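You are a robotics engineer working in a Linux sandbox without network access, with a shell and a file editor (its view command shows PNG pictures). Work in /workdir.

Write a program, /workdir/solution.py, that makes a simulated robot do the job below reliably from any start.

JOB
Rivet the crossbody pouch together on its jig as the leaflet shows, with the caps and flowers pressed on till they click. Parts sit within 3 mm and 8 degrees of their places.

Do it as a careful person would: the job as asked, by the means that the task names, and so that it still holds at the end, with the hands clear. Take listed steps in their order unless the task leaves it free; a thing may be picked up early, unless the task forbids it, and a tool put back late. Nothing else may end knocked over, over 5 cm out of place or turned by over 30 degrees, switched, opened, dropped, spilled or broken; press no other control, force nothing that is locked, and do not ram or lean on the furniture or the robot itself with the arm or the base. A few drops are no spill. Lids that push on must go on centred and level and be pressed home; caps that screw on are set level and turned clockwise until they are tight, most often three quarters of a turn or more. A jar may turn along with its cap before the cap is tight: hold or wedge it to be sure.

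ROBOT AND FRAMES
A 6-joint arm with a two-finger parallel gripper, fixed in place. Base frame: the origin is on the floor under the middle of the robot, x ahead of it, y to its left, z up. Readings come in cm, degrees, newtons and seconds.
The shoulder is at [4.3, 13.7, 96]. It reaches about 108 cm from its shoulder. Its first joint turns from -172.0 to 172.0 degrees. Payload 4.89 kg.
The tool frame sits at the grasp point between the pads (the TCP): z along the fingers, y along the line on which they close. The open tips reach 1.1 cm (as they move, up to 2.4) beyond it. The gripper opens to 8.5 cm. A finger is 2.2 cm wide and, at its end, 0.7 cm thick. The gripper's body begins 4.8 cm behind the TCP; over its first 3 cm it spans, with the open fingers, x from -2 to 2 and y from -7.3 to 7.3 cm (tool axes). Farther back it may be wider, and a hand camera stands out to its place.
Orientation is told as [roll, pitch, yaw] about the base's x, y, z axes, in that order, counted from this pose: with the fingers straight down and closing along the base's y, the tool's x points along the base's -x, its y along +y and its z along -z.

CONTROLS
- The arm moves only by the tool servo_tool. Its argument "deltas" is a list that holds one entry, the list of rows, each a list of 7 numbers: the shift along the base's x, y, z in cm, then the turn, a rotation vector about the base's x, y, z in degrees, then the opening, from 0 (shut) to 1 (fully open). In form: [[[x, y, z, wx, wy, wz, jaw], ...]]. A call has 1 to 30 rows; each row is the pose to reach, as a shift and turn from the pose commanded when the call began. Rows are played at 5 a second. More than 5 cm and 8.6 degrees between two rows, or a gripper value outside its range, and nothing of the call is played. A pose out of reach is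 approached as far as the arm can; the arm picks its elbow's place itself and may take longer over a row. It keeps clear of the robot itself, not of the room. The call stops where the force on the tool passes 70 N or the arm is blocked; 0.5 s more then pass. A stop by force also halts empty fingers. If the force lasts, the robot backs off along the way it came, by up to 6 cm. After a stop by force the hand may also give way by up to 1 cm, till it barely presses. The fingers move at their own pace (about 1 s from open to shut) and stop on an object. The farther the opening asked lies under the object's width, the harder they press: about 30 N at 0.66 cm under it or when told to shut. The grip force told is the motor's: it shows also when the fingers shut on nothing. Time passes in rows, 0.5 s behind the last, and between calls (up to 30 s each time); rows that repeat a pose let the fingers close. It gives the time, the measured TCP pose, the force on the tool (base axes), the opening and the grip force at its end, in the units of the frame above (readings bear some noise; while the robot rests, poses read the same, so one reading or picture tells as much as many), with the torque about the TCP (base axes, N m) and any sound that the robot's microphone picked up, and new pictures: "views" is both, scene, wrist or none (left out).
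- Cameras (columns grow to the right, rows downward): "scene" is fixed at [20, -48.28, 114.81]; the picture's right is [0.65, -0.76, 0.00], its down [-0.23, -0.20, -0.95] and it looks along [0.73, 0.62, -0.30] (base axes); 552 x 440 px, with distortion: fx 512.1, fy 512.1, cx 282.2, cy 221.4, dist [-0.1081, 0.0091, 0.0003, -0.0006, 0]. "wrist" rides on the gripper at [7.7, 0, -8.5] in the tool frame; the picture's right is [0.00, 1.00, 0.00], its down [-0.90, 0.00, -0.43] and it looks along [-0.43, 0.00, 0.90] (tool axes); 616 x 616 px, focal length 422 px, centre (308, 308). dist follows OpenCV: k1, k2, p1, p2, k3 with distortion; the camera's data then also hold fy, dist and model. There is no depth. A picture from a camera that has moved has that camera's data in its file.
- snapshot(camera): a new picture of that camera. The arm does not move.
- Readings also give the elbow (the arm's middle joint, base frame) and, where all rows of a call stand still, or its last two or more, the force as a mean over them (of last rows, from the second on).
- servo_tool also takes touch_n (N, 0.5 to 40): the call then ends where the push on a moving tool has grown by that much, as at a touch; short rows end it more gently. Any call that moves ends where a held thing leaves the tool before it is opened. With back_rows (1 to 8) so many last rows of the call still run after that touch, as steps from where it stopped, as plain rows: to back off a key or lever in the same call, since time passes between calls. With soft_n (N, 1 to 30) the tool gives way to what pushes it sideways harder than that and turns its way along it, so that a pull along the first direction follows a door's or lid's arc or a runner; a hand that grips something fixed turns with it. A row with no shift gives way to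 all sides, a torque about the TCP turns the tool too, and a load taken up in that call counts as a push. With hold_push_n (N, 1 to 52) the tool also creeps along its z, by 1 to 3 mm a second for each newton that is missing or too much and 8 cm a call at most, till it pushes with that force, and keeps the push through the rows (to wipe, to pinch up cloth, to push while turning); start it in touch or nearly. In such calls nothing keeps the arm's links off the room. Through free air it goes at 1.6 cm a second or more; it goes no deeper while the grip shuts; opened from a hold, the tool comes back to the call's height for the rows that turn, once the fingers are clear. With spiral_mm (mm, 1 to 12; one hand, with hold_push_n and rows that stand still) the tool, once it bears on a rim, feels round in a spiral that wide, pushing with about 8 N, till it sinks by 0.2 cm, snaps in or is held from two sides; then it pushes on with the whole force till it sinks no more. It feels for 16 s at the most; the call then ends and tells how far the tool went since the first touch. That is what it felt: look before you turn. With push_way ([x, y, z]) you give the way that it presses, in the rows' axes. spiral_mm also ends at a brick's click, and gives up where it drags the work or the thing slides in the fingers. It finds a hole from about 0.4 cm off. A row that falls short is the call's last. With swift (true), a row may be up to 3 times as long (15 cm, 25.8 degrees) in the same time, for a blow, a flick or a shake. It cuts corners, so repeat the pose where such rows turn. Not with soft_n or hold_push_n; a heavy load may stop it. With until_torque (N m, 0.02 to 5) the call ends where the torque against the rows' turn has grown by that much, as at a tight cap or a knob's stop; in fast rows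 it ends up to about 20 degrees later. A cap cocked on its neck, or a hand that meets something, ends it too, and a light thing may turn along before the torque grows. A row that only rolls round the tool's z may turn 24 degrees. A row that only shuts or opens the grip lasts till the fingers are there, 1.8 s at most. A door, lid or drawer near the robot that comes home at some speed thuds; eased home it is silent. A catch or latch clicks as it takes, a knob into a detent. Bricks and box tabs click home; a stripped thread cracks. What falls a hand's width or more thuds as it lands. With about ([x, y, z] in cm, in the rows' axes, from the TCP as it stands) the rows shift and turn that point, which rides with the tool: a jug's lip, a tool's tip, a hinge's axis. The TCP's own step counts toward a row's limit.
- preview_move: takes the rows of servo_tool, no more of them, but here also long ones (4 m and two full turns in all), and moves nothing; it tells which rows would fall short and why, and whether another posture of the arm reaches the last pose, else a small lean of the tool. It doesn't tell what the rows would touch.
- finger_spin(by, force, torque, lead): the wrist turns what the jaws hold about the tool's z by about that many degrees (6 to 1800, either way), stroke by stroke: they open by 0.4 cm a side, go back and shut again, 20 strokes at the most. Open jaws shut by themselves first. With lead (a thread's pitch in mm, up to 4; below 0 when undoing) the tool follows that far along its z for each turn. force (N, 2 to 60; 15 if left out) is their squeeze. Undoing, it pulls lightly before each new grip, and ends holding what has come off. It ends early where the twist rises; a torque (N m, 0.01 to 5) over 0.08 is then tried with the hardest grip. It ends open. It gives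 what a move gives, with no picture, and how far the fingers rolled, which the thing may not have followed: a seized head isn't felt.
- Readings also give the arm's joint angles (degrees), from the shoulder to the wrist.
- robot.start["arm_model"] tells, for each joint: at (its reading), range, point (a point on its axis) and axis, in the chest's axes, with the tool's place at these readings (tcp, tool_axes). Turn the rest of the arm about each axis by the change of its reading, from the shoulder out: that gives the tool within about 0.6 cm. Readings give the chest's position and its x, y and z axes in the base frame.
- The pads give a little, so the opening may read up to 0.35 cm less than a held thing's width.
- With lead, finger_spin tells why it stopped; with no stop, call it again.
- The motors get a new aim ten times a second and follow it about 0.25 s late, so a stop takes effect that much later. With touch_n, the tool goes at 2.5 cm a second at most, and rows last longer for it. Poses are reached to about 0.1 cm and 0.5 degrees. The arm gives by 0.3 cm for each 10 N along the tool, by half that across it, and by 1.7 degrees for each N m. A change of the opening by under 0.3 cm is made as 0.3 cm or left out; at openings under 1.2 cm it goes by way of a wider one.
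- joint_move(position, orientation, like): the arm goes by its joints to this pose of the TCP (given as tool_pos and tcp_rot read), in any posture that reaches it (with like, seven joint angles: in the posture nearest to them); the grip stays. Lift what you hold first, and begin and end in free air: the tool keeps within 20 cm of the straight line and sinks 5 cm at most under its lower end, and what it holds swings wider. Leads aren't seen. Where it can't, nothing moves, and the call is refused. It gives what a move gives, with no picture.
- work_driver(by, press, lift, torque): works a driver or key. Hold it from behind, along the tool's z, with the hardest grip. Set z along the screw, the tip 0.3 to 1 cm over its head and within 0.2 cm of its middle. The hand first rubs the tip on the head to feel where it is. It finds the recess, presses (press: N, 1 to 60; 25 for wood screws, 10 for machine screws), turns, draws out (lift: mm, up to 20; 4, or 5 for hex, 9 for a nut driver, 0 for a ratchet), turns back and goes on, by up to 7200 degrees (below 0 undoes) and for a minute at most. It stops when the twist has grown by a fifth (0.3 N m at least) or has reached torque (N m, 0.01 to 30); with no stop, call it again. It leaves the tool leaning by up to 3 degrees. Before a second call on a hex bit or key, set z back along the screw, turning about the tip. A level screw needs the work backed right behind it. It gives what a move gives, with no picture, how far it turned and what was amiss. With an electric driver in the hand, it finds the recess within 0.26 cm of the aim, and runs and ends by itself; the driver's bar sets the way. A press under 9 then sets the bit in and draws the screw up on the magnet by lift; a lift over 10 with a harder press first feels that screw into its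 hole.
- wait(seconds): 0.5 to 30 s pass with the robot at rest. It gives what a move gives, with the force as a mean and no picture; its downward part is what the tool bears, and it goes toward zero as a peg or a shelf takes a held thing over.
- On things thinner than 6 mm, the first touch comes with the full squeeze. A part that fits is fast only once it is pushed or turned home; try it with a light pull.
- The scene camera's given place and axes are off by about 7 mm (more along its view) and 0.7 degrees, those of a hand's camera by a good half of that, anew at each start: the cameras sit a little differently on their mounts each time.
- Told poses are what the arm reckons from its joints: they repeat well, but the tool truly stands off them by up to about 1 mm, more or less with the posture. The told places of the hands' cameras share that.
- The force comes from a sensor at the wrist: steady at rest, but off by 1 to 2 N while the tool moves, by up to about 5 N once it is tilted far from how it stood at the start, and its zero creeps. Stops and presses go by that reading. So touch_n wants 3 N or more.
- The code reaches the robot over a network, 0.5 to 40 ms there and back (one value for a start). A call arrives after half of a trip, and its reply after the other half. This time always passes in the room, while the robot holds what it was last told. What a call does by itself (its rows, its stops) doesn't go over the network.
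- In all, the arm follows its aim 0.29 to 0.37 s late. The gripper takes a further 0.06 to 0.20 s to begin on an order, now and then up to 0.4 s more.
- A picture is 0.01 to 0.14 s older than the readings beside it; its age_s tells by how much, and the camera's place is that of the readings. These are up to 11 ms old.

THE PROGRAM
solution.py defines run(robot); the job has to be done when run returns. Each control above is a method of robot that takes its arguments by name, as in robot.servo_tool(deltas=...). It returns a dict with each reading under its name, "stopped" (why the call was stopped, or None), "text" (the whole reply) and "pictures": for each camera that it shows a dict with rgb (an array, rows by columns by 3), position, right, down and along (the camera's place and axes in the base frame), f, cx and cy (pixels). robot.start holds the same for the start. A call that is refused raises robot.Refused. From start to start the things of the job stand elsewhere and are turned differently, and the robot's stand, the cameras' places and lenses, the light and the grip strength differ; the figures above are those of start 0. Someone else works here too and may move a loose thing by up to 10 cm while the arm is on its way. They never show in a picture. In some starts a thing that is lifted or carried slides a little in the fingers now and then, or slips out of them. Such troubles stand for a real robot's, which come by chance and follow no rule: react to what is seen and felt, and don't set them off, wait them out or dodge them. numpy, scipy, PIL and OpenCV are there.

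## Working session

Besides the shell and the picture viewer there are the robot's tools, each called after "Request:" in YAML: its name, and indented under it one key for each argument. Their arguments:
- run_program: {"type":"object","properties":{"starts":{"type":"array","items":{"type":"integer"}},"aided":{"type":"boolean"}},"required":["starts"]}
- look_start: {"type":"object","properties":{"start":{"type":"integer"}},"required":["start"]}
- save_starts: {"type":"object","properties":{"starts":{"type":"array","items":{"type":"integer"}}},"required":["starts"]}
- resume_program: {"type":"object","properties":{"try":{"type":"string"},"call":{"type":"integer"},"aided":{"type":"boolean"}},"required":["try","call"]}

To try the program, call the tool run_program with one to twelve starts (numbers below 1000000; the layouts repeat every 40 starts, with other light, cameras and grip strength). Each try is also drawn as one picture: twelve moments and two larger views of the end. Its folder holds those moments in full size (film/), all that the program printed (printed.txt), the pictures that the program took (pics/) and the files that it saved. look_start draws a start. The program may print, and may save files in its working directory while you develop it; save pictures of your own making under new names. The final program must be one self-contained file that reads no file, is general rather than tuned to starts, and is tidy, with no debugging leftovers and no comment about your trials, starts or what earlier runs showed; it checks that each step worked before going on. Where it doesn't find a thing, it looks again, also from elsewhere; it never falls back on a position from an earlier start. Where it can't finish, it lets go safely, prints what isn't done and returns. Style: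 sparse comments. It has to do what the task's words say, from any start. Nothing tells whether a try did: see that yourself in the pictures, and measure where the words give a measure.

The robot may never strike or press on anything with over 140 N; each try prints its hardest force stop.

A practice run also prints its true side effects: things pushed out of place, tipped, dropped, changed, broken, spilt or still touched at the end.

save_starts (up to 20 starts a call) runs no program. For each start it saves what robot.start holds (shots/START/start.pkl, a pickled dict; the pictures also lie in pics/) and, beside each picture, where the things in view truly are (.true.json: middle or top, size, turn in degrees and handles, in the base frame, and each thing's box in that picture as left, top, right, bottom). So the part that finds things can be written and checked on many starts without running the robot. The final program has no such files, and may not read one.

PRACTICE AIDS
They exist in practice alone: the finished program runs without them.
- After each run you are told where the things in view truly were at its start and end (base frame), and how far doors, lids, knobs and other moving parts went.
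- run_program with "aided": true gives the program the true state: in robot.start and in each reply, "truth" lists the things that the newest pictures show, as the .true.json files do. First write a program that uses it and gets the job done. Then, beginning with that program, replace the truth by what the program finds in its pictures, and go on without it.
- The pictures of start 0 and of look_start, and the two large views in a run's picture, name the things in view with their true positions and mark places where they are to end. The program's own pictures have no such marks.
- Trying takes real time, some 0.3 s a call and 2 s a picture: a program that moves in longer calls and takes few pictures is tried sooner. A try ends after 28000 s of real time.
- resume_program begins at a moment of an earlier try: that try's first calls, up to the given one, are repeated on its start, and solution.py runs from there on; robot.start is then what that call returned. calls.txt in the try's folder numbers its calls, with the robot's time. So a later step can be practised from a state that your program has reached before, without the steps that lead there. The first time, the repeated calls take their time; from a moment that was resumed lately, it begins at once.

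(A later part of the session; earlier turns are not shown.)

```bash
cd /workdir && ls && cmp solution.py final_v14.py && wc -l src/*.py && cat build.py && cat x9.py
```

```text
an0.py
an1.py
an2.py
an3.py
an4.py
an5.py
an6.py
build.py
chk.py
dev_tail.py
e.py
e1.py
ed.py
ev.py
exall.py
final_v12.py
final_v14.py
fixstate.py
lib0.py
lib1.py
mc.py
mc2.py
mont.py
off.py
pics
reach.py
runs
shots
solution.py
src
src_v1
src_v10
src_v11
src_v12
src_v13
src_v14
src_v15
src_v2
src_v3
src_v4
src_v5
src_v6
src_v7
src_v8
src_v9
st.py
start0
t1.py
t2.py
t3.py
tl.sh
tools_list.py
v.py
x1.py
x2.py
x3.py
x4.py
x5.py
x6.py
x7.py
x8.py
x9.py
   76 src/a_geom.py
  172 src/b_shapes.py
  220 src/c_vision.py
  239 src/d_find.py
  113 src/e_arm.py
  248 src/f_look.py
  575 src/g_job.py
 1643 total
import glob,sys,base64
src=''.join(open(f).read() for f in sorted(glob.glob('/workdir/src/*.py')))
if 'final' in sys.argv:
    src=''.join(l for l in src.splitlines(True) if '#DEV' not in l).replace(" if 'RESUME' not in globals() else resume_job(robot)","")
else:
    src+=open('/workdir/dev_tail.py').read()
    for a in sys.argv[1:]:
        if ':' in a:
            r,c=a.split(':'); f=glob.glob(f'/workdir/runs/{r}*/state{int(c):03d}.pkl')[0]
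            src+='RESUME = %r\n'%base64.b64encode(open(f,'rb').read())
        else: src+=open(a).read()
compile(src,'s','exec'); open('/workdir/solution.py','w').write(src)

# practice only: let small parts fall just inside the tray's rim, to test the recovery
_seen, _rng, _carry = set(), [], Job.carry
def _c(self, step, height):
    if not _rng: _rng.append(np.random.default_rng(int(abs(self.jig.t.sum()) * 1e6) % 2 ** 31))
    r = _rng[0]
    new = step.name not in _seen; _seen.add(step.name)
    if new and step.part in (POST, CAP, *STUDS) and r.random() < (0.15 if step.part is POST else 0.6) and -1 in self.trays:
        part, grip, held = self.load
        tray, relief = self.trays[-1], self.relief([t for t in self.things])
        for _ in range(200):
            gap = part.radius + r.uniform(0.0, 0.25)
            spot = [r.uniform(-10.15 + gap, 10.15 - gap), 14.15 - gap] if r.random() < 0.7 else [r.choice([-1, 1]) * (10.15 - gap), r.uniform(0, 14.15 - gap)]
            at = Pose(tray([*spot, 0.9]), step.seat.R); tool = at * held.inverse()
            if all(apart(at.t, f.place) > f.part.radius + part.radius + 0.1 for f in self.loose) and self.arm.reaches(tool.raised(2)) and relief.clearance(tool, grip.gape) > 0.05:
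                self.travel(tool, step=2.5)
                self.arm.grip(grip.gape); self.arm.move(self.arm.aim.raised(2)); self.arm.grip(0.0)
                print("FALL", step.name, spot)
                raise Trouble("the part left the fingers")
    return _carry(self, step, height)
Job.carry = _c
```

```bash
cd /workdir && cat src/g_job.py
```

```text
PROBES = np.vstack([np.zeros(3), circle(0.11, 0, n=6)[[3, 0, 2, 5, 4, 1]],
                    circle(0.21, 0, n=10)[[5, 0, 6, 1, 4, 9, 7, 2, 3, 8]]])
AROUND = (0, 30, -30, 60, -60, 90, -90, 120, -120, 150, -150, 180)


class Grip:
    """How the pads take a part: their lowest corner stands low over its foot and back from the
    point. They open to gape and shut on width, or on as little as least. They may end short
    of the depth that a sure hold needs."""

    def __init__(self, point, low, back, width, gape, headings=AROUND, least=None, short=0.0):
        self.point, self.low, self.back = np.array([*point, 0.0]), low, back
        self.width, self.gape, self.headings = width, gape, headings
        self.least, self.short = least or width - 0.3, short

    def tool(self, pose, yaw, lean):
        R, side = leaning(yaw, lean), np.sign(lean)
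        corner = self.point + UP * self.low - turn([0, 0, yaw]) @ [side * self.back, 0, 0]
        return pose * Pose(corner - R @ [side * PAD_HALF, 0, tip_reach(self.width)], R)

    def holds(self, part, lean):
        """Whether the leaning pads still reach well down the part's sides."""
        return self.low + self.back * np.tan(np.radians(abs(lean))) < part.height - 0.45

    def clearance(self, relief, tool):
        return relief.clearance(tool, self.gape, max(self.width, 1.3))


GRIPS = {POST: Grip((0, 0), 0.45, 0.5, 0.48, 2.0), CAP: Grip((0, 0), 0.22, 0.45, 1.18, 2.3),
         TAB: Grip((2.85, 0), 0.28, 0.45, 1.05, 1.45, (90, -90)),
         **{part: Grip((0, 0), 0.12, 0.95, 2.15, 3.8, (0, 60, -60, 120, -120, 180)) for part in STUDS},
         **{part: Grip(part.centre[:2], 0.33, 0.45, 1.58, 3.0) for part in PANELS}}
BY_RING = Grip((3.3, 0), 0.15, 0.45, 2.85, 3.7, (0, 180))
BY_TIP = Grip((0, 0), 0.9, 0.5, 0.48, 1.6)
BY_STEM = Grip((-0.8, 0), 0.11, 0.45, 0.48, 1.6)
RIGHTING = Grip((0, 0), 0.11, 0.0, 1.18, 2.3)
TURNING_OVER = Grip((0, 0), 0.11, -0.3, 2.15, 3.8)
BY_RIM = Grip((0, 0), 0.25, 1.1, 0.85, 1.6)
FELT_FREE, FELT_TOUCH, FELT_SQUEEZE = 3.45, 2.5, 1.6
WAIST = 0.58
DROOP = 3.0


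def hang_of(part, grip):
    """How far a held part may reach below the fingertips. A panel can droop from its knob."""
    return grip.low + DROOP * (part in PANELS)


def grips_round(found, frame):
    """Grips that enclose a small part however it lies, with their headings and leans."""
    points = frame.inverse()(found.pose(found.part.solid))
    yaws = sorted(range(-180, 180, 15), key=lambda yaw: abs(wrap(yaw, 90)))
    for lean, yaw in itertools.product((LEAN, 1, -LEAN, 8, -8, 30, -30, 40, -40), yaws):
        along, across, _ = turn([0, 0, yaw]).T
        if found.part in STUDS and 0.25 < abs(frame.R @ across @ found.pose.R[:, 2]) < 0.85:
            continue  # pinched aslant, a flower tips up
        ends = points[[np.argmin(points @ across), np.argmax(points @ across)]]
        width, span = round(float((ends[1] - ends[0]) @ across), 1), abs((ends[1] - ends[0]) @ along) / 2
        for back, play in itertools.product((0.35, 0.7, 1.1, 1.5, 1.85), (1.0, 0.4)):
            short = max(0.0, 0.31 + (back + span) * np.tan(np.radians(abs(lean))) - ends[:, 2].min())
            short += 0.3 * (found.part is POST and width > 1.6)  # pinched end to end, a post springs out
            if width < 3.4 and span + 0.2 < back < 2 * PAD_HALF - span - 0.2 and short < 0.65:
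                yield Grip(ends.mean(axis=0)[:2], 0.11, back, width, width + play, least=0.3, short=short), yaw, lean


class Job(Lookout):
    def __init__(self, robot):
        super().__init__(robot)
        self.lead = np.array([-0.06, 0.0, 0.0])
        self.load = None
        self.unsure = False
        self.barred = []
        self.tried = collections.Counter()

    def can_pick(self, grip, pick, relief, slack):
        return (all(self.arm.reaches(pick.raised(up), slack) for up in (0, 3)) and grip.clearance(relief, pick) > 0.02
                and (pick * self.mount).t[2] > self.jig.t[2] + 1
                and not any(np.linalg.norm(pick.t - p.t) < 0.4 and pick.angle_to(p) < 9 for p in self.barred))

    def plan(self, found, seat):
        """The tool pose that takes a part so that it can go straight to its seat, leaning no more
        than the reach needs, and the part's pose as it is taken."""
        part, grip, arm = found.part, GRIPS[found.part], self.arm
        if found.pose.slant > (12 if part in PANELS else 3.5) or self.tried[part] > 1:
            return None
        poses = [found.pose]
        if part in (POST, CAP, *STUDS):
            nearest = seat.yaw + (wrap(found.pose.yaw - seat.yaw, 60) if part in STUDS else 0)
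            poses = [Pose(found.pose.t, yaw=nearest + yaw) for yaw in grip.headings]
        yaws = (0, 12, 24, -12, -24, 45, -45) if part in PANELS else (0,)
        leans = [lean for lean in np.arange(LEAN, 48, 2.0) if grip.holds(part, lean)]
        relief = self.relief(self.things)
        for slack, lean, yaw in itertools.product((0.9, 0.4, 0.1), leans, yaws):
            place = grip.tool(seat, self.jig.yaw - seat.yaw + yaw, lean)
            for pose in poses if arm.reaches(place.raised(3), slack) and arm.reaches(place, slack) else ():
                pick = pose * seat.inverse() * place
                if self.can_pick(grip, pick, relief, slack):
                    print("plan", part.name, slack, lean, yaw, round(pose.yaw), round(grip.clearance(relief, pick), 2))  #DEV
                    return pick, pose
        return None

    def pinch(self, part, grip, pick, pose):
        """Comes down from above, shuts the fingers and lifts. The part's pose in the tool's frame is kept."""
        arm = self.arm
        self.load = part, grip, pick.inverse() * pose
        arm.move(pick.raised(1.0), pick, step=0.5, touch_n=6)
        if arm.tool.t[2] > pick.t[2] + 0.15:
            self.barred.append(pick)
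            raise Trouble("something is in the fingers' way")
        arm.grip(FELT_SQUEEZE * (part in STUDS and grip.width > 2))
        held = arm.tool.inverse() * pose
        held.t[1] -= held(grip.point)[1]
        self.load = part, grip, held
        print("grip", part.name, arm.opening, arm.reply["grasp_force"], arm.tool.t - pick.t, arm.force, arm.reply["joint angles"][3])  #DEV
        if not grip.least < arm.opening < grip.width + 0.3:
            arm.grip(grip.gape)
            raise Trouble(f"the fingers missed the {part.name}")
        arm.held_width = arm.opening
        arm.move(arm.aim.raised(1.6), step=0.6)
        if part in PANELS and pose.slant > 1.5:
            lifted = arm.aim.raised(min(0.25 * pose.slant, 4))
            arm.move(lifted, lifted.turned(turn([0, 0, pose.yaw]) @ pose.R.T, (lifted * held)(grip.point)), step=1.0)

    def take(self, found, seat):
        """Picks up a part so that it can be seated. Where that can't be done, moves it to a better place."""
        part, grip = found.part, GRIPS[found.part]
        plan = self.plan(found, seat)
        if not plan or part is BACK and self.over_jig(found):
            self.rescue(found)
            return False
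        self.load = part, grip, plan[0].inverse() * plan[1]
        self.travel(plan[0].raised(3.0), opening=grip.gape, look=True)
        close = refit(self.view().without(self.things), found, 0.5)
        log_fit("close", close, found.pose)  #DEV
        if not seen_well(close):
            partly_hidden = found.examined and close.share > 0.25 and apart(close.place, found.place) < 0.25
            if not partly_hidden:
                self.barred.append(plan[0])
                raise Trouble(f"the {part.name} is not where it was")
            close = found
        plan = self.plan(close, seat)
        if not plan:
            self.rescue(close)
            return False
        if plan[0].angle_to(self.arm.aim) > 8 or apart(plan[0].t, self.arm.aim.t) > 0.5:
            self.arm.move(plan[0].raised(3.0))
        self.tried[part] += 1
        self.pinch(part, grip, *plan)
        self.tried.clear()
        return True

    def over_jig(self, found):
        return found.part in PANELS and abs(self.jig.inverse()(found.place)[1]) < 11.5

    def rescues(self, found):
        """Ways to take a part that lies awkwardly: grip, its frame, tool heading and lean, and the
        turn that stands it up."""
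        part, pose = found.part, found.pose
        if pose.slant > 50 and part not in PANELS:
            foot = pose(UP * (0.18 if part is POST else 0.38) if part in (POST, CAP) else part.middle)
            frame = Pose([*foot[:2], pose(part.solid)[:, 2].min()], yaw=heading(-pose.R[:, 2]))
            for yaw in ((0,) if pose.slant < 150 else AROUND) if part in (POST, CAP) else ():
                if abs(wrap(frame.yaw + yaw - self.jig.yaw)) < 100:
                    yield RIGHTING, frame * Pose(yaw=yaw), 180, -52, min(pose.slant, 97)
            for yaw, lean in ((180, 1), (0, -1)) if part is POST and 90 < pose.slant < 120 else ():
                yield BY_STEM, frame, yaw, lean, 0
            for yaw in (0, 60, -60) if part in STUDS and pose.slant > 150 else ():
                facing = self.jig.yaw + wrap(pose.yaw - self.jig.yaw, 60) + yaw
                yield TURNING_OVER, Pose(frame.t, yaw=facing), 180, -60, 108
        else:
            frame = Pose(found.place - part.middle, yaw=pose.yaw) if part in (POST, CAP) else pose
            grips = {TAB: [GRIPS[TAB], BY_RING], POST: [GRIPS[POST], BY_TIP], CAP: []}.get(part, [GRIPS[part]])
            for lean, grip in itertools.product((LEAN, 8, 28, 38, 46, -30, -42), grips):
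                for yaw in sorted(grip.headings, key=lambda h: abs(wrap(h + frame.yaw - self.jig.yaw))):
                    if lean <= LEAN or abs(wrap(yaw + frame.yaw - self.jig.yaw)) < 60:
                        yield grip, frame, yaw, lean, 0
        if part not in PANELS:
            yield from ((grip, frame, yaw, lean, 0) for grip, yaw, lean in grips_round(found, frame))

    def shift(self, found, bold=False):
        """Moves a part to a free place, with a sure grip or, if bold, a shallow one. Returns whether it could."""
        part, relief, fallen = found.part, self.relief(self.things), found.pose.slant > 50
        limit = 0.7 if bold else 0.25 if part is POST and fallen else 0.48
        ways = [(self.tried[part, grip.width, yaw, lean] + 4 * (up + grip.short), up, grip, frame, yaw, lean, flip)
                for grip, frame, yaw, lean, flip in self.rescues(found) for up in (0.0, 0.15, 0.3)
                if up + grip.short < limit]
        for _, up, grip, frame, yaw, lean, flip in sorted(ways, key=lambda way: way[0]):
            pick = grip.tool(frame, yaw, lean).raised(up)
            if self.can_pick(grip, pick, relief, 0.1):
                put = self.parking(part, grip, pick.inverse() * frame, flip, fallen)
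                if put:
                    print("RESCUE", part.name, (grip.width, grip.back, round(grip.short, 2)), up, yaw, lean, flip, "to", self.jig.inverse()(put.t))  #DEV
                    self.load = part, grip, pick.inverse() * frame
                    self.tried[part, grip.width, yaw, lean] += 1
                    self.travel(pick.raised(3.0), opening=grip.gape)
                    self.pinch(part, grip, pick, frame)
                    self.tried.clear()
                    self.park(put)
                    return True
        return False

    def rescue(self, found):
        """Brings a part that cannot go straight to its seat into a better position, or leaves it for later."""
        part, refusals = found.part, self.refusals(found)
        if self.tried.total() < 4 and self.shift(found, bold=refusals > 2):
            return
        if refusals > 4:
            raise Unfinished(f"a {part.name} lies where the fingers cannot take it")
        print("NOGRIP", part.name, self.jig.inverse()(found.place), found.pose.slant)  #DEV
        self.tried.clear()
        if found.examined and all(map(self.refusals, self.known(part))) and not self.make_room(found):
            if self.clear_round(found):
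                return
            if part not in PANELS:
                self.drag(found)
        self.awkward.append((part, found.place))
        self.look_again(part, found.place)

    def clear_round(self, found):
        """Moves away a small part that stands too near. Returns whether it did."""
        others = sorted(self.loose, key=lambda other: apart(other.place, found.place))
        for other in others:
            if other.part not in PANELS and apart(other.place, found.place) < other.part.radius + 3:
                self.loose = [f for f in others if f is not other] + [found]
                if self.shift(other):
                    return True
        self.loose = others
        return False

    def make_room(self, found):
        """Draws a tray nearer if a part on it is out of reach, or aside if a part is hemmed in between it
        and the jig. Returns whether it did."""
        side = 1 if self.jig.inverse()(found.place)[1] > 0 else -1
        if side not in self.trays:
            return False
        rim = self.trays[side] * Pose((0, -side * (MAT_SIZE[1] / 2 + 0.4), 0))
        outside = -side * rim.inverse()(found.place)[1]
        handle = found.pose(found.part.centre)
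        if outside < 0 and self.arm.slack(Pose(handle + UP, leaning(heading(handle - self.arm.base), 40))) < 1:
            way = -rim.R[:, 0] * 3.5
        elif 0 < outside < 5 and found.part not in PANELS:
            way = rim.R[:, 1] * side * np.clip(15.3 - abs(self.jig.inverse()(rim.t)[1]), 0, 3)
        else:
            return False
        relief = self.relief(self.things + [(found.part, found.pose)])
        tools = [BY_RIM.tool(rim * Pose((x, 0, 0)), 0, 1) for x in (0, -1.5, 1.5, -3, 3, -4.5, 4.5, -6, -7.5)]
        tool = next((t for t in tools if self.arm.reaches(t.raised(3)) and relief.clearance(t, BY_RIM.gape) > 0), None)
        if not tool or np.linalg.norm(way) < 0.5 or apart(self.trays[side].t + way, self.tray_homes[side]) > 4.2:
            return False
        print("SWEEP", way, self.jig.inverse()(tool.t))  #DEV
        self.travel(tool.raised(1.5), opening=BY_RIM.gape)
        if self.arm.move(tool, step=0.4, touch_n=5):
            self.arm.grip(0.0)
            self.arm.move(tool.shifted(way), step=0.3, touch_n=15)
            print("  swept", self.jig.inverse()(self.arm.tool.t), self.arm.force, self.arm.opening)  #DEV
            self.arm.grip(BY_RIM.gape)
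        self.arm.move(self.arm.aim.raised(2.5), step=0.8)
        self.loose = [f for f in self.loose if side * self.jig.inverse()(f.place)[1] < 10]
        self.survey(side)
        return True

    def drag(self, found):
        """Draws a hemmed-in part toward open ground under a light push of the shut fingertips."""
        relief, solid = self.relief(self.things), found.pose(found.part.solid)
        floor, top = solid[:, 2].min(), solid[solid[:, 2] > solid[:, 2].max() - 0.03].mean(axis=0)
        core = found.place + 0.7 * (solid - found.place)
        ground = found.place + np.vstack([circle(radius, 0) for radius in (0.8, 1.5, 2.2)])
< truncated lines 268-294 >
...g = 90 - heading(held.inverse().R[:, 1])
        yaws = (0,) if part in PANELS else (-90, 90, 0, 180) if part is TAB else (
            (-60, 60, -90, 90) if fallen and not flip else [facing + yaw for yaw in AROUND])
        for yaw in yaws if self.trays else ():
            options = []
            for tray in self.trays.values():
                rest = tray * Pose(yaw=yaw) * Pose(-part.middle * [1, 1, 0])
                shifts = box(np.arange(-7, 6, 0.4), np.arange(-11, 11.1, 0.8), (0,))
                bumps = np.mean(np.abs(relief(rest(footprint) + (shifts @ tray.R.T)[:, None]) - self.mat_level), axis=1)
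                costs = 2000 * bumps + 2 * shifts[:, 0] + np.linalg.norm(rest.t + shifts @ tray.R.T - here, axis=1)
                options.append((costs.min(), rest.shifted(tray.R @ shifts[np.argmin(costs)])))
            rest = min(options, key=lambda option: option[0])[1]
            put = rest.turned(turn(rest.R[:, 1] * flip), rest(UP * WAIST)) * held.inverse()
            put = put.raised(part.radius - WAIST if flip else 0)
            put = put.raised(max(0.0, 0.08 - grip.clearance(relief, put)))
            if self.arm.reaches(put, 0.1) and self.arm.reaches(put.raised(3), 0.1):
                return put
        return None

    def park(self, put):
        part, grip, held = self.load
        self.travel(put.raised(0.8), hang=hang_of(part, grip) + (1.4 if part in STUDS else 0.4), step=2.5)
        self.arm.move(put.raised(0.03), step=0.25, touch_n=4)
        self.let_go()
        self.look_again(part, (put * held)(part.middle))

    def let_go(self):
        part, grip, _ = self.load
        self.arm.grip(max(FELT_FREE * (part in STUDS), min(grip.width + 0.7, grip.gape)))
        self.arm.move(self.arm.aim.raised(2.5), step=0.8, look=True)

    def in_hand(self, view):
        """Fits the held part, which may have turned between the pads. Returns the fit and the part's pose."""
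        part, _, held = self.load
        expected, axes = view.tool * held, turn([0, 0, heading(view.tool.R[:, 1]) - 90])
        spread = (0.15, 0.1, 0.08, 1, 3, 2) if part in PANELS else (0.15, 0.04, 0.03, 0.5, 1, 4 if part in STUDS else 1)
        droops = range(0, 25, 6) if part in PANELS else (0,)
        yaws = range(-28, 29, 4) if part in PANELS or part in STUDS else (0,)
        options = []
        for droop, yaw in sorted(itertools.product(droops, yaws), key=lambda pair: pair[0] + 2 * abs(pair[1])):
            twist = Pose(part.centre, turn([0, -droop, 0]) @ turn([0, 0, yaw])) * Pose(-part.centre)
            if part in STUDS:
                found = fit(view, part.squashed(view.opening / 2.95, yaw), expected, spread, 0.35, axes)
                options.append((found, found.pose * twist))
            else:
                found = fit(view, part, expected * twist, spread, 0.35, axes)
                options.append((found, found.pose))
            if found.share > 0.9:
                break
        return max(options, key=lambda option: option[0].share + option[0].snug)

    def carry(self, step, height):
        """Carries the held part to a height over its seat and sees how it is held. Returns the view without it."""
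        part, grip, held = self.load
        way = [(step.seat * held.inverse()).raised(height)]
        u, v, z = self.jig.inverse()(self.arm.aim.t)
        if part not in PANELS and abs(v) > 12:
            way.insert(0, Pose(self.jig([np.clip(u, -1, 9), 9 * np.sign(v), z]), way[0].R))
        self.travel(*way, hang=hang_of(part, grip), step=2.5, look=True)
        view = self.view()
        found, pose = self.in_hand(view)
        log_fit("hand", found, view.tool * held); print("  twist", wrap(pose.yaw - (view.tool * held).yaw), found.snug)  #DEV
        if max(found.shares[:2]) < 0.5:
            raise Trouble(f"the {part.name} is not held as it should be")
        self.load = part, grip, view.tool.inverse() * pose
        goal = step.seat * self.load[2].inverse()
        shift = np.linalg.norm(pose(grip.point) - (view.tool * held)(grip.point))
        slid = shift > (0.25 if part in STUDS else 0.15) or pose.slant > 4
        clear = self.relief(self.seated).clearance(goal.raised(step.rest), grip.width) > -0.05
        if slid and part not in PANELS or goal.angle_to(way[-1]) > 5 and not (clear and self.arm.reaches(goal, 0.1)):
            raise Trouble(f"the {part.name} has slid in the fingers")
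        return view.without([(found.part, found.pose)])

    def true_seat(self, view, step):
        if step.mark:
            spread = (0.15, 0.15, 0.01, 0.02, 0.02, 1 if step.mark is POCKET_FACE else 0.02)
            found = fit(view, step.mark, step.mark_at, spread, 0.25)
            log_fit("mark", found, step.mark_at)  #DEV
            seat = found.pose * step.mark_at.inverse() * step.seat
            if found.share > 0.6 and found.counts[0] > 10 and apart(seat.t, step.seat.t) < 0.3:
                return seat
        return step.seat

    def lower(self, step, held, seat):
        """Lowers the held part onto its seat, feeling about while something is in its way."""
        arm, part = self.arm, step.part
        rest = step.rest + 0.22 * (part in STUDS)  # a squeezed flower's hole is too narrow to go right down
        blocked_at = 0.0
        for offset in PROBES:
            entry = max(step.entry, blocked_at)
            goal = (seat * held.inverse()).shifted(offset + self.lead * (part is POST or part in STUDS))
            start, depth = goal.raised(entry + 0.2), max(entry - 0.45, rest)
            arm.move(start, step=0.4)
            arm.settle(start, held(part.holes), 0.07 if part in PANELS else 0.045)
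            miss = arm.tool.t - goal.t  #DEV
            arm.move(arm.aim.raised(depth - entry - 0.25), step=0.15)
            print("  probe", offset, miss, arm.tool.t - goal.t, turn_of(arm.tool.R @ goal.R.T), arm.force)  #DEV
            height = arm.tool.t[2] - goal.t[2]
            if height < max(depth + 0.12, blocked_at - 0.17):
                if depth > rest:
                    arm.move(arm.aim.raised(rest - depth + 0.05), step=0.2, touch_n=7)
                    print("  laid", arm.tool.t - goal.t, turn_of(arm.tool.R @ goal.R.T), arm.force)  #DEV
                if part is POST and not self.unsure:
                    self.lead = self.lead + 0.3 * offset
                return
            blocked_at = max(blocked_at, height)
        arm.move(start, step=0.4)
        raise Trouble(f"the {step.name} will not go in")

    def push(self, limit):
        """Pushes down, harder by degrees, until a click is heard or the force passes limit."""
        arm = self.arm
        start, clicks = arm.aim, arm.clicks
        way = turn([0, 0, arm.bearing(start)]) @ [-0.08, 0, -1]  # the arm gives outward under the load
        for depth in (1.1, 1.5, 1.9, 2.4):
            if arm.clicks > clicks or arm.force[2] > limit:
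                break
            arm.move(start.shifted(way * depth), step=0.2)
            print("  push", depth, arm.tool.t - start.t, arm.force)  #DEV
        arm.move(start, step=0.4)
        return arm.clicks > clicks

    def tips_on(self, point):
        """The tool pose that sets the shut fingertips on a point, as upright as the reach allows."""
        for lean in range(0, 40, 6):
            R = leaning(self.jig.yaw, lean)
            tool = Pose(point - R @ [PAD_HALF * (lean > 0), 0, tip_reach(0)], R)
            if self.arm.reaches(tool.raised(1.0)):
                break
        return tool

    def press(self, part, pose):
        """Presses a part home with the shut fingertips."""
        arm, goal = self.arm, self.tips_on(pose([0, 0, part.height]))
        self.travel(goal.raised(1.0), opening=0.0)
        arm.settle(goal.raised(1.0), np.zeros((1, 3)), 0.08)
        arm.move(goal, step=0.3)
        print("  tips", arm.tool.t - goal.t, arm.force)  #DEV
        clicked = self.push(27)
        arm.move(arm.aim.raised(2.0), step=0.8)
        return clicked

    def sitting(self, view, part, seat):
        """The pose of a part that is seen to sit on its seat, or None. A flower may be turned on its stud."""
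        spread = (0.2, 0.2, *{POST: (0.02, 8, 8, 0.1), CAP: (0.05, 3, 3, 0.1)}.get(part, (0.1, 2, 2, 4)))
        yaws, play, twist = ((0, 20, -20), 0.4, 45) if part in STUDS else ((0,), 0.25, 5.5)
        found = max((fit(view, part, seat * Pose(yaw=yaw), spread, 0.3) for yaw in yaws), key=lambda f: f.snug)
        log_fit("after", found, seat)  #DEV
        off = found.pose.t - seat.t
        square = found.pose.slant < (1.3 if part in PANELS else 6.5) and abs(wrap(found.pose.yaw - seat.yaw)) < twist
        sits = seen_well(found) and square and np.hypot(*off[:2]) < play and abs(off[2]) < 0.18
        if not sits: print("BAD", f"v{_n[0]}", part.name, off, found.pose.slant, wrap(found.pose.yaw - seat.yaw), found.shares[:2])  #DEV
        return found.pose if sits else None

    def confirm(self, part, seat, view):
        """The pose of a seated part, from this view or else from a closer one."""
        return (self.sitting(view, part, seat)
                or self.sitting(self.look_at(seat(part.middle), 18 if part in PANELS else 11, slope=40), part, seat))

    def straighten(self, part, pose, seat):
        """Turns a flower on its stud. Lifted off again, it might take the pouch along."""
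        for _ in range(3):
            askew = pose and wrap(pose.yaw - seat.yaw, 60)
            if not askew or abs(askew) < 4:
                break
            print("NOTE straighten", askew)  #DEV
            tool = GRIPS[part].tool(Pose(pose.t, yaw=seat.yaw + askew), 0, LEAN)
            self.travel(tool.raised(1.5), opening=FELT_FREE)
            self.arm.move(tool, step=0.4, touch_n=5)
            self.arm.grip(FELT_TOUCH)
            print("  light grip", self.arm.opening, self.arm.reply["grasp_force"], self.arm.force)  #DEV
            self.arm.move(self.arm.aim.turned(turn([0, 0, -askew]), pose.t))
            self.let_go()
            pose = self.confirm(part, seat, self.view())
        return pose

    def audit(self):
        """Makes sure that the posts and tabs that nothing holds yet are still in place."""
        done = [step.part for step in self.steps if step.done]
        unheld = {POST: BACK not in done, TAB: done.count(CAP) < 2}
        open_steps = [step for step in self.steps if step.done and unheld.get(step.part)]
        self.unsure = False
        if open_steps:
            view = self.look_at(np.mean([s.seat.t for s in open_steps], axis=0), 15, slope=36)
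            for step in open_steps:
                if not self.confirm(step.part, step.seat, view):
                    step.done = False
                    self.look_again(step.part, step.seat.t)

    def inspect(self):
        """Draws the hand clear and looks over the finished pouch."""
        view = self.look_at(self.jig([8, 0, 0]), 17)
        for step in self.steps:
            if step.part in (TAB, CAP, *STUDS):
                step.done = bool(self.confirm(step.part, step.seat, view))
        if not all(step.done for step in self.steps):
            raise Unfinished("the last look does not show everything in its place")

    def attempt(self, step):
        part = step.part
        found = self.find(part, step.seat.t)
        under = found.place + 0.7 * (found.pose(part.solid) - found.place)
        relief = self.relief([(f.part, f.pose) for f in self.loose if f is not found and f.part in PANELS])
        if not found.examined and np.abs(relief(under) - self.mat_level).max() > 0.05:
            self.examine(family_of(part), found.place)
            return
        self.loose.remove(found)
        if not self.take(found, step.seat):
            return
        if part in PANELS:
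            self.carry(step, CARRY + DROOP - step.seat.t[2] + self.jig.t[2])
        seat = self.true_seat(self.carry(step, step.entry + 0.7), step)
        self.lower(step, self.load[2], seat)
        snaps = part is CAP or part in STUDS
        step.done = part is CAP and self.push(17)
        self.let_go()
        pose = step.done or self.confirm(part, seat.raised(step.rest * snaps), self.view())
        if part in STUDS:
            pose = self.straighten(part, pose, seat.raised(step.rest))
        step.done = bool(step.done or pose and (not snaps or self.press(part, pose)))
        if not step.done:
            self.unsure = True
            self.look_again(part, seat(part.middle))

    def recover(self):
        """Sets down what the fingers hold, or looks for what they have lost."""
        self.unsure = True
        if self.load:
            part, grip, held = self.load
            put = self.arm.held_width and self.parking(part, grip, held)
            if put:
                self.park(put)
            else:
                spot = (self.arm.tool * held)(part.middle)
                self.release()
                self.look_again(part, spot)

    def release(self):
        """Sets a held part down where it is, and lifts the hand clear."""
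        if self.arm.held_width:
            self.arm.held_width = None
            self.arm.move(self.arm.aim.raised(-6.0), step=0.4, touch_n=4)
            self.arm.grip(self.load[1].gape)
        self.arm.move(self.arm.aim.raised(3.0), step=1.0)

    def work(self):
        self.locate_jig()
        attempts, trouble = collections.Counter(), False
        while not all(step.done for step in self.steps):
            step = next(step for step in self.steps if not step.done)
            attempts[step] += 1
            if attempts[step] > 40:
                raise Unfinished(f"the {step.name} would not go into its place")
            if not trouble: log_state(self)  #DEV
            try:
                if trouble:
                    self.recover()
                trouble, self.load = False, None
                if self.unsure and not any(self.over_jig(f) for f in self.loose):
                    self.audit()
                else:
                    self.attempt(step)
                    self.unsure |= step.done and step.name in ("post 6", "right tab")
            except Trouble as reason:
                print("TROUBLE", step.name, reason, f"v{_n[0]}", self.jig.inverse()(self.arm.tool.t), self.arm.opening)  #DEV
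                print(f"{step.name.capitalize()}: {reason}. Trying again.")
                trouble = True
        self.inspect()


def run(robot):
    job = Job(robot) if 'RESUME' not in globals() else resume_job(robot)
    try:
        job.work()
    except Exception as reason:
        import traceback; print("NO", traceback.format_exc()[-700:]) if not isinstance(reason, Unfinished) else 0  #DEV
        left = [step.name for step in job.steps if not step.done] if job.steps else ["the whole job"]
        print(f"Not done: {', '.join(left) or 'the last look'} ({reason}).")
        with contextlib.suppress(robot.Refused):
            job.release()
    else:
        print("Done: the pouch is riveted together.")
```

```bash
cd /workdir && sed -n 262,298p src/g_job.py && cat src/f_look.py
```

```text
    def drag(self, found):
        """Draws a hemmed-in part toward open ground under a light push of the shut fingertips."""
        relief, solid = self.relief(self.things), found.pose(found.part.solid)
        floor, top = solid[:, 2].min(), solid[solid[:, 2] > solid[:, 2].max() - 0.03].mean(axis=0)
        core = found.place + 0.7 * (solid - found.place)
        ground = found.place + np.vstack([circle(radius, 0) for radius in (0.8, 1.5, 2.2)])

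        def crowding(way):
            in_the_way = np.maximum(relief(np.array([core + far * way for far in (0.5, 1, 1.5, 2)])), floor + 0.2)
            return 5 * in_the_way.mean() + np.maximum(relief(ground + 2 * way), floor).mean()

        ways = sorted(circle(1.0, 0), key=crowding)[:4]
        options = [(way, self.tips_on(top + share * way)) for way in ways for share in (-0.3, 0, 0.3, 0.6)]
        way, tool = max(options, key=lambda option: min(
            0.1, *(relief.clearance(option[1].shifted(far * option[0]), 0.0) for far in (0, 1, 2))))
        print("DRAG", way, tool.t, relief.clearance(tool, 0.0))  #DEV
        if relief.clearance(tool, 0.0) > 0:
            self.travel(tool.raised(1.0), opening=0.0)
            self.arm.move(tool.raised(-0.5), step=0.15, touch_n=3)
            start = self.arm.aim
            print("  touched", self.arm.tool.t - tool.t, self.arm.force)  #DEV
            self.arm.play([start.shifted(way * max(far, 0)) for far in np.arange(-1, 2.3, 0.2)], hold_push_n=4)
            print("  dragged", self.arm.tool.t - tool.t, self.arm.force)  #DEV
            self.arm.move(self.arm.aim.raised(2.5), step=0.8)

    def parking(self, part, grip, held, flip=0, fallen=False):
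        """The tool pose that sets a held part down on a free place in a tray."""
        relief, here = self.relief(self.things), (self.arm.tool * held).t
        corners = part.solid[:, :2]
        margin = 0.3 if part in PANELS else 1.5 if part is TAB else 2.5
        footprint = np.vstack([box(*np.linspace(corners.min(0) - room, corners.max(0) + room, count).T, (0,))
                               for room, count in ((margin, 16), (margin + 3, 6 if part in PANELS else 0)) if count])
        facing = 90 - heading(held.inverse().R[:, 1])
        yaws = (0,) if part in PANELS else (-90, 90, 0, 180) if part is TAB else (
            (-60, 60, -90, 90) if fallen and not flip else [facing + yaw for yaw in AROUND])
        for yaw in yaws if self.trays else ():
            options = []
LEAN = 18.0
CARRY = 2.3


class Step:
    """A part and its seat on the jig. Over the seat, it meets its mate at the height entry and comes
    to rest at the height rest. The mark is a part that shows where the seat truly is."""

    def __init__(self, name, part, seat, entry, rest=0.0, mark=None, mark_at=None):
        self.name, self.part, self.seat, self.entry, self.rest = name, part, seat, entry, rest
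        self.mark, self.mark_at = mark, mark_at
        self.done = False


def leaflet(jig):
    posts = [jig * Pose(socket - UP * SOCKET_DEPTH) for socket in SOCKETS]
    tip = POST.height - SOCKET_DEPTH
    for n, post in enumerate(posts, 1):
        yield Step(f"post {n}", POST, post, SOCKET_DEPTH, 0.0, RING, post.raised(SOCKET_DEPTH))
    for layer, part in enumerate(PANELS):
        yield Step(part.name, part, jig.raised(layer * SHEET), tip - layer * SHEET)
    for name, socket, post, yaw in zip(("left tab", "right tab"), SOCKETS, posts, (90, -90)):
        yield Step(name, TAB, jig * Pose(socket + UP * 2 * SHEET, yaw=yaw), tip - 2 * SHEET, 0.05, POST_TIP, post)
    for n, (socket, post) in enumerate(zip(SOCKETS, posts), 1):
        yield Step(f"cap {n}", CAP, jig * Pose(socket + UP * CAP_SEAT), tip - CAP_SEAT, 0.15, POST_TIP, post)
    pocket = jig.raised(2 * SHEET + FACING)
    for part, stud in STUDS.items():
        yield Step(part.name, part, pocket * Pose(stud), STUD_HEIGHT, 0.1, POCKET_FACE, pocket)


class Lookout:
    """Finds the jig, the trays and the loose parts with the wrist camera."""

    def __init__(self, robot):
        self.arm = Arm(robot)
        picture = robot.start["pictures"]["wrist"]
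        self.told_mount = self.mount = self.arm.tool.inverse() * Pose(picture["position"], self.axes(picture))
        self.balance = np.ones(3)
        self.jig = None
        self.trays, self.tray_homes = {}, {}
        self.loose = []
        self.awkward = []
        self.steps = []

    @property
    def seated(self):
        return [(step.part, step.seat) for step in self.steps if step.done]

    @property
    def mat_level(self):
        return self.jig.t[2] - MAT_UNDER_JIG

    @staticmethod
    def axes(picture):
        return Rotation.from_matrix(np.c_[picture["right"], picture["down"], picture["along"]]).as_matrix()

    def view(self):
        arm = self.arm
        picture = arm.reply["pictures"].get("wrist") or arm.robot.snapshot(camera="wrist")["pictures"]["wrist"]
        tool = Pose(arm.tool.t, self.axes(picture) @ self.told_mount.R.T)
        view = View(picture, tool, self.mount, arm.opening, self.balance)
        log_view(self, view)  #DEV
        return view

    def travel(self, *way, hang=0.3, step=4.0, **options):
        """Rises clear of the work, passes over the given poses and comes down at the last."""
        def clear(pose):
            tip = pose([[x, 0, tip_reach(1.3)] for x in (-PAD_HALF, PAD_HALF)])[:, 2].min()
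            return pose.raised(max(0.0, self.jig.t[2] + CARRY + hang - tip))

        if not self.arm.move(*map(clear, (self.arm.aim, *way)), way[-1], step=step, **options):
            raise Trouble("the arm was stopped on its way")

    def look_at(self, point, height, yaw=0.0, lean=15.0, slope=30.0):
        """A view of a point from height above it, along a line that slopes this far from plumb."""
        R = leaning(yaw, lean)
        camera = point + turn([0, 0, yaw]) @ [-height * np.tan(np.radians(slope)), 0, height]
        self.travel(self.arm.drawn_in(Pose(camera - R @ self.mount.t, R), 0.8), opening=FULL_OPENING, look=True)
        return self.view()

    def locate_jig(self):
        arm = self.arm
        level = max(arm.tool.t[2], arm.base[2] + 8)
        for ahead, left in ((62, 15), (62, -10), (62, 40), (48, 15), (48, -20), (48, 45), (62, 5), (62, 28)):
            arm.move(Pose([arm.base[0] + ahead, left, level], leaning(0, 12)), opening=FULL_OPENING, look=True)
            self.jig = find_jig(self.view())
            if self.jig and self.calibrate():
                self.steps = list(leaflet(self.jig))
                return
        raise Unfinished("the jig was not found")

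    def calibrate(self):
        """Solves for the camera's mount and the jig's pose from the socket rings, seen from several sides."""
        sights = []
        for u, height, yaw, lean, slope in ((6.5, 17, 0, 12, 30), (5, 16, 65, 14, 33), (5, 16, -65, 14, 33),
                                            (6.5, 13, 0, 32, 48), (5, 14, 0, 0, 20)):
            view = self.look_at(self.jig([u, 0, 0]), height, yaw, lean, slope)
            if not sights:
                plate = view.project(self.jig(box(np.arange(2, 12), np.arange(-2.5, 3), (0,))))
                grey = np.array([np.median(view.sample(c, plate)) for c in cv2.split(view.rgb)])
                self.balance = grey.mean() / grey
                view = self.view()
            for pixel in find_rings(view, self.jig.t[2]):
                gaps = [apart(self.jig(s), view.on_plane(pixel, self.jig.t[2])) for s in SOCKETS]
                if min(gaps) < 1.9:
                    sights.append((view, SOCKETS[np.argmin(gaps)], pixel))
        if len(sights) < 14:
            return False

        def solved(x):
            return self.told_mount * Pose(x[:3], turn(x[3:6])), Pose(x[6:9], yaw=x[9])

        def misses(x):
            mount, jig = solved(x)
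            for view, _, _ in sights:
                view.camera = view.tool * mount
            gaps = [(view.on_plane(pixel, jig.t[2]) - jig(socket))[:2] for view, socket, pixel in sights]
            return np.r_[np.concatenate(gaps), 0.02 * x[:6]]

        result = least_squares(misses, np.r_[np.zeros(6), self.jig.t, self.jig.yaw], loss="soft_l1", f_scale=0.03)
        print("calib", len(sights), result.x, result.fun.std(), self.balance)  #DEV
        if np.median(np.abs(result.fun)) > 0.05:
            return False
        self.mount, self.jig = solved(result.x)
        return True

    def wanted(self, part):
        return any(step.part is part and not step.done for step in self.steps)

    def relief(self, things):
        solids = [tray(solid) for tray in self.trays.values() for solid in TRAY_SOLIDS]
        return Relief(self.jig, solids + [pose(piece) for part, pose in things for piece in part.pieces])

    @property
    def things(self):
        return self.seated + [(f.part, f.pose) for f in self.loose]

    @property
    def panels(self):
        return [(part, pose) for part, pose in self.things if part in PANELS]

    def lying_at(self, family, spot, within):
        within = 3 if family is PANELS else within
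        return [f for f in self.loose if f.part in family and apart(f.place, spot) < within]

    def note(self, view):
        """Updates what lies loose from a view. Returns the odd spots in it."""
        relief = self.relief([(part, pose) for part, pose in self.seated if part in PANELS])

        def ground(spot):
            u, v, _ = self.jig.inverse()(spot)
            return float(np.sort(relief(spot + circle(0.7, 0, n=8)))[2]) if -16 < u < 21.5 and abs(v) < 58 else None

        def still_there(f):
            if f.examined or view.sample(view.free, view.project(f.pose(f.part.solid))).min() < 0.99:
                return True
            again = refit(view, f, 0.3)
            return seen_well(again) and apart(again.place, f.place) < 0.3

        self.loose = list(filter(still_there, self.loose))
        found, odd = find_parts(view.without(self.things), ground, self.mat_level)
        odd = [(family, spot) for family, spot in odd if not self.lying_at(family, spot, 0.8)]
        self.loose += [f for f in found if self.wanted(f.part)
                       and not any(g.part is f.part and apart(f.place, g.place) < 1 for g in self.loose)]
        print("note", f"v{_n[0]}", [(f.part.name[:1] + f.part.name.split()[1][:2], *np.round(self.jig.inverse()(f.place)[:2], 1).tolist()) for f in found], "odd", [(fam[0].name, *np.round(self.jig.inverse()(s)[:2], 1).tolist()) for fam, s in odd])  #DEV
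        return odd

    def survey(self, side):
        """Looks over the tray on one side of the jig and measures where it stands."""
        middle = self.trays[side].t if side in self.trays else self.jig([1, 29 * side, -1])
        for _ in range(3):
            view = self.look_at(middle, 22, slope=38)
            greens = view.blobs(view["green"] > 0.04, self.mat_level, 20, 1000)
            mats = [view.on_plane(pixels, self.mat_level) for pixels in greens]
            mats = [spots for spots in mats if self.jig.inverse()(spots.mean(axis=0))[1] * side > 10]
            if not mats:
                break
            centre, size, angle = cv2.minAreaRect(np.float32(np.vstack(mats)[:, :2]))
            middle = np.array([*centre, self.mat_level])
            if np.abs(np.sort(size) - MAT_SIZE).max() < 0.6:
                self.trays[side] = Pose(middle, yaw=wrap(angle + 90 * (size[0] > size[1]), 180)) * Pose((-0.08, 0, 0))
                self.tray_homes.setdefault(side, middle)
                break
            print("NOTRAY", size)  #DEV
            if side in self.trays and apart(middle, self.trays[side].t) < 1.5:
                break
        return self.note(view)

    def examine(self, family, spot):
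        """Looks at a spot from three sides, to tell what lies there and how."""
        self.loose = [f for f in self.loose if f not in self.lying_at(family, spot, 1)]
        height = 20 if family is PANELS else 12
        views = [self.look_at(spot, height, yaw, LEAN, 40).without(self.things) for yaw in (0, 55, -55)]
        strays = find_strays(views, family, list(filter(self.wanted, family)), spot, self.relief(self.panels))
        for found in strays:
            found.examined = True
            self.loose = [f for f in self.loose if f not in self.lying_at([found.part], found.place, 1)] + [found]
        print("EXAMINED", f"v{_n[0]}", family[0].name, self.jig.inverse()(spot), [(found.part.name, self.jig.inverse()(found.pose.t), round(found.pose.slant), round(found.pose.yaw), round(float(found.worth), 2)) for found in strays])  #DEV

    def look_again(self, part, spot):
        """After a mishap with a part, finds out what has changed round a spot."""
        before, side = list(self.loose), self.jig.inverse()(spot)[1]
        if abs(side) > 6 or part in PANELS:
            self.survey(1 if side > 0 else -1)
        odd = self.note(self.look_at(np.r_[spot[:2], self.jig.t[2]], 24 if part in PANELS else 18, slope=36))
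        moved = [(family_of(f.part), f.place) for f in self.loose if f not in before]
        tried = []
        for family, place in sorted(moved + odd, key=lambda pair: apart(pair[1], spot)):
            seen = any(f.examined and f.part in family and apart(f.place, place) < max(f.part.radius, 1)
                       for f in self.loose)
            seen |= any(other is family and apart(place, there) < 1.5 for other, there in tried)
            if apart(place, spot) < 13 and not seen and len(tried) < 4 and (family is not PANELS or part in PANELS):
                tried.append((family, place))
                self.examine(family, place)

    def search(self, part):
        """Looks farther and farther afield until a loose part of this kind is known."""
        home = 1 if part in (BACK, TALL) else -1
        dismissed = []
        for place in (home, (7, 0), (-4, 13), (9, 18), (-4, 36), (9, 38),
                      -home, (-4, -4), (9, -16), (-4, -18), (3, 48)):
            if self.known(part):
                break
            if place in (home, -home):
                odd = self.survey(place)
            else:
                odd = self.note(self.look_at(self.jig([place[0], place[1] * home, -1]), 20, slope=36))
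            for family, spot in odd:
                if part in family and not self.known(part) and all(apart(spot, s) > 1.5 for s in dismissed):
                    dismissed.append(spot)
                    self.examine(family, spot)
        return self.known(part)

    def known(self, part):
        return [f for f in self.loose if f.part is part]

    def find(self, part, near):
        """The loose part of a kind that is nearest to a point."""
        if not self.search(part):
            self.loose = []
            if not self.search(part):
                raise Unfinished(f"no {part.name} could be found")
        return min(self.known(part), key=lambda f: (self.refusals(f), not f.examined, apart(f.place, near)))

    def refusals(self, found):
        return sum(part is found.part and apart(place, found.place) < 0.6 for part, place in self.awkward)
```

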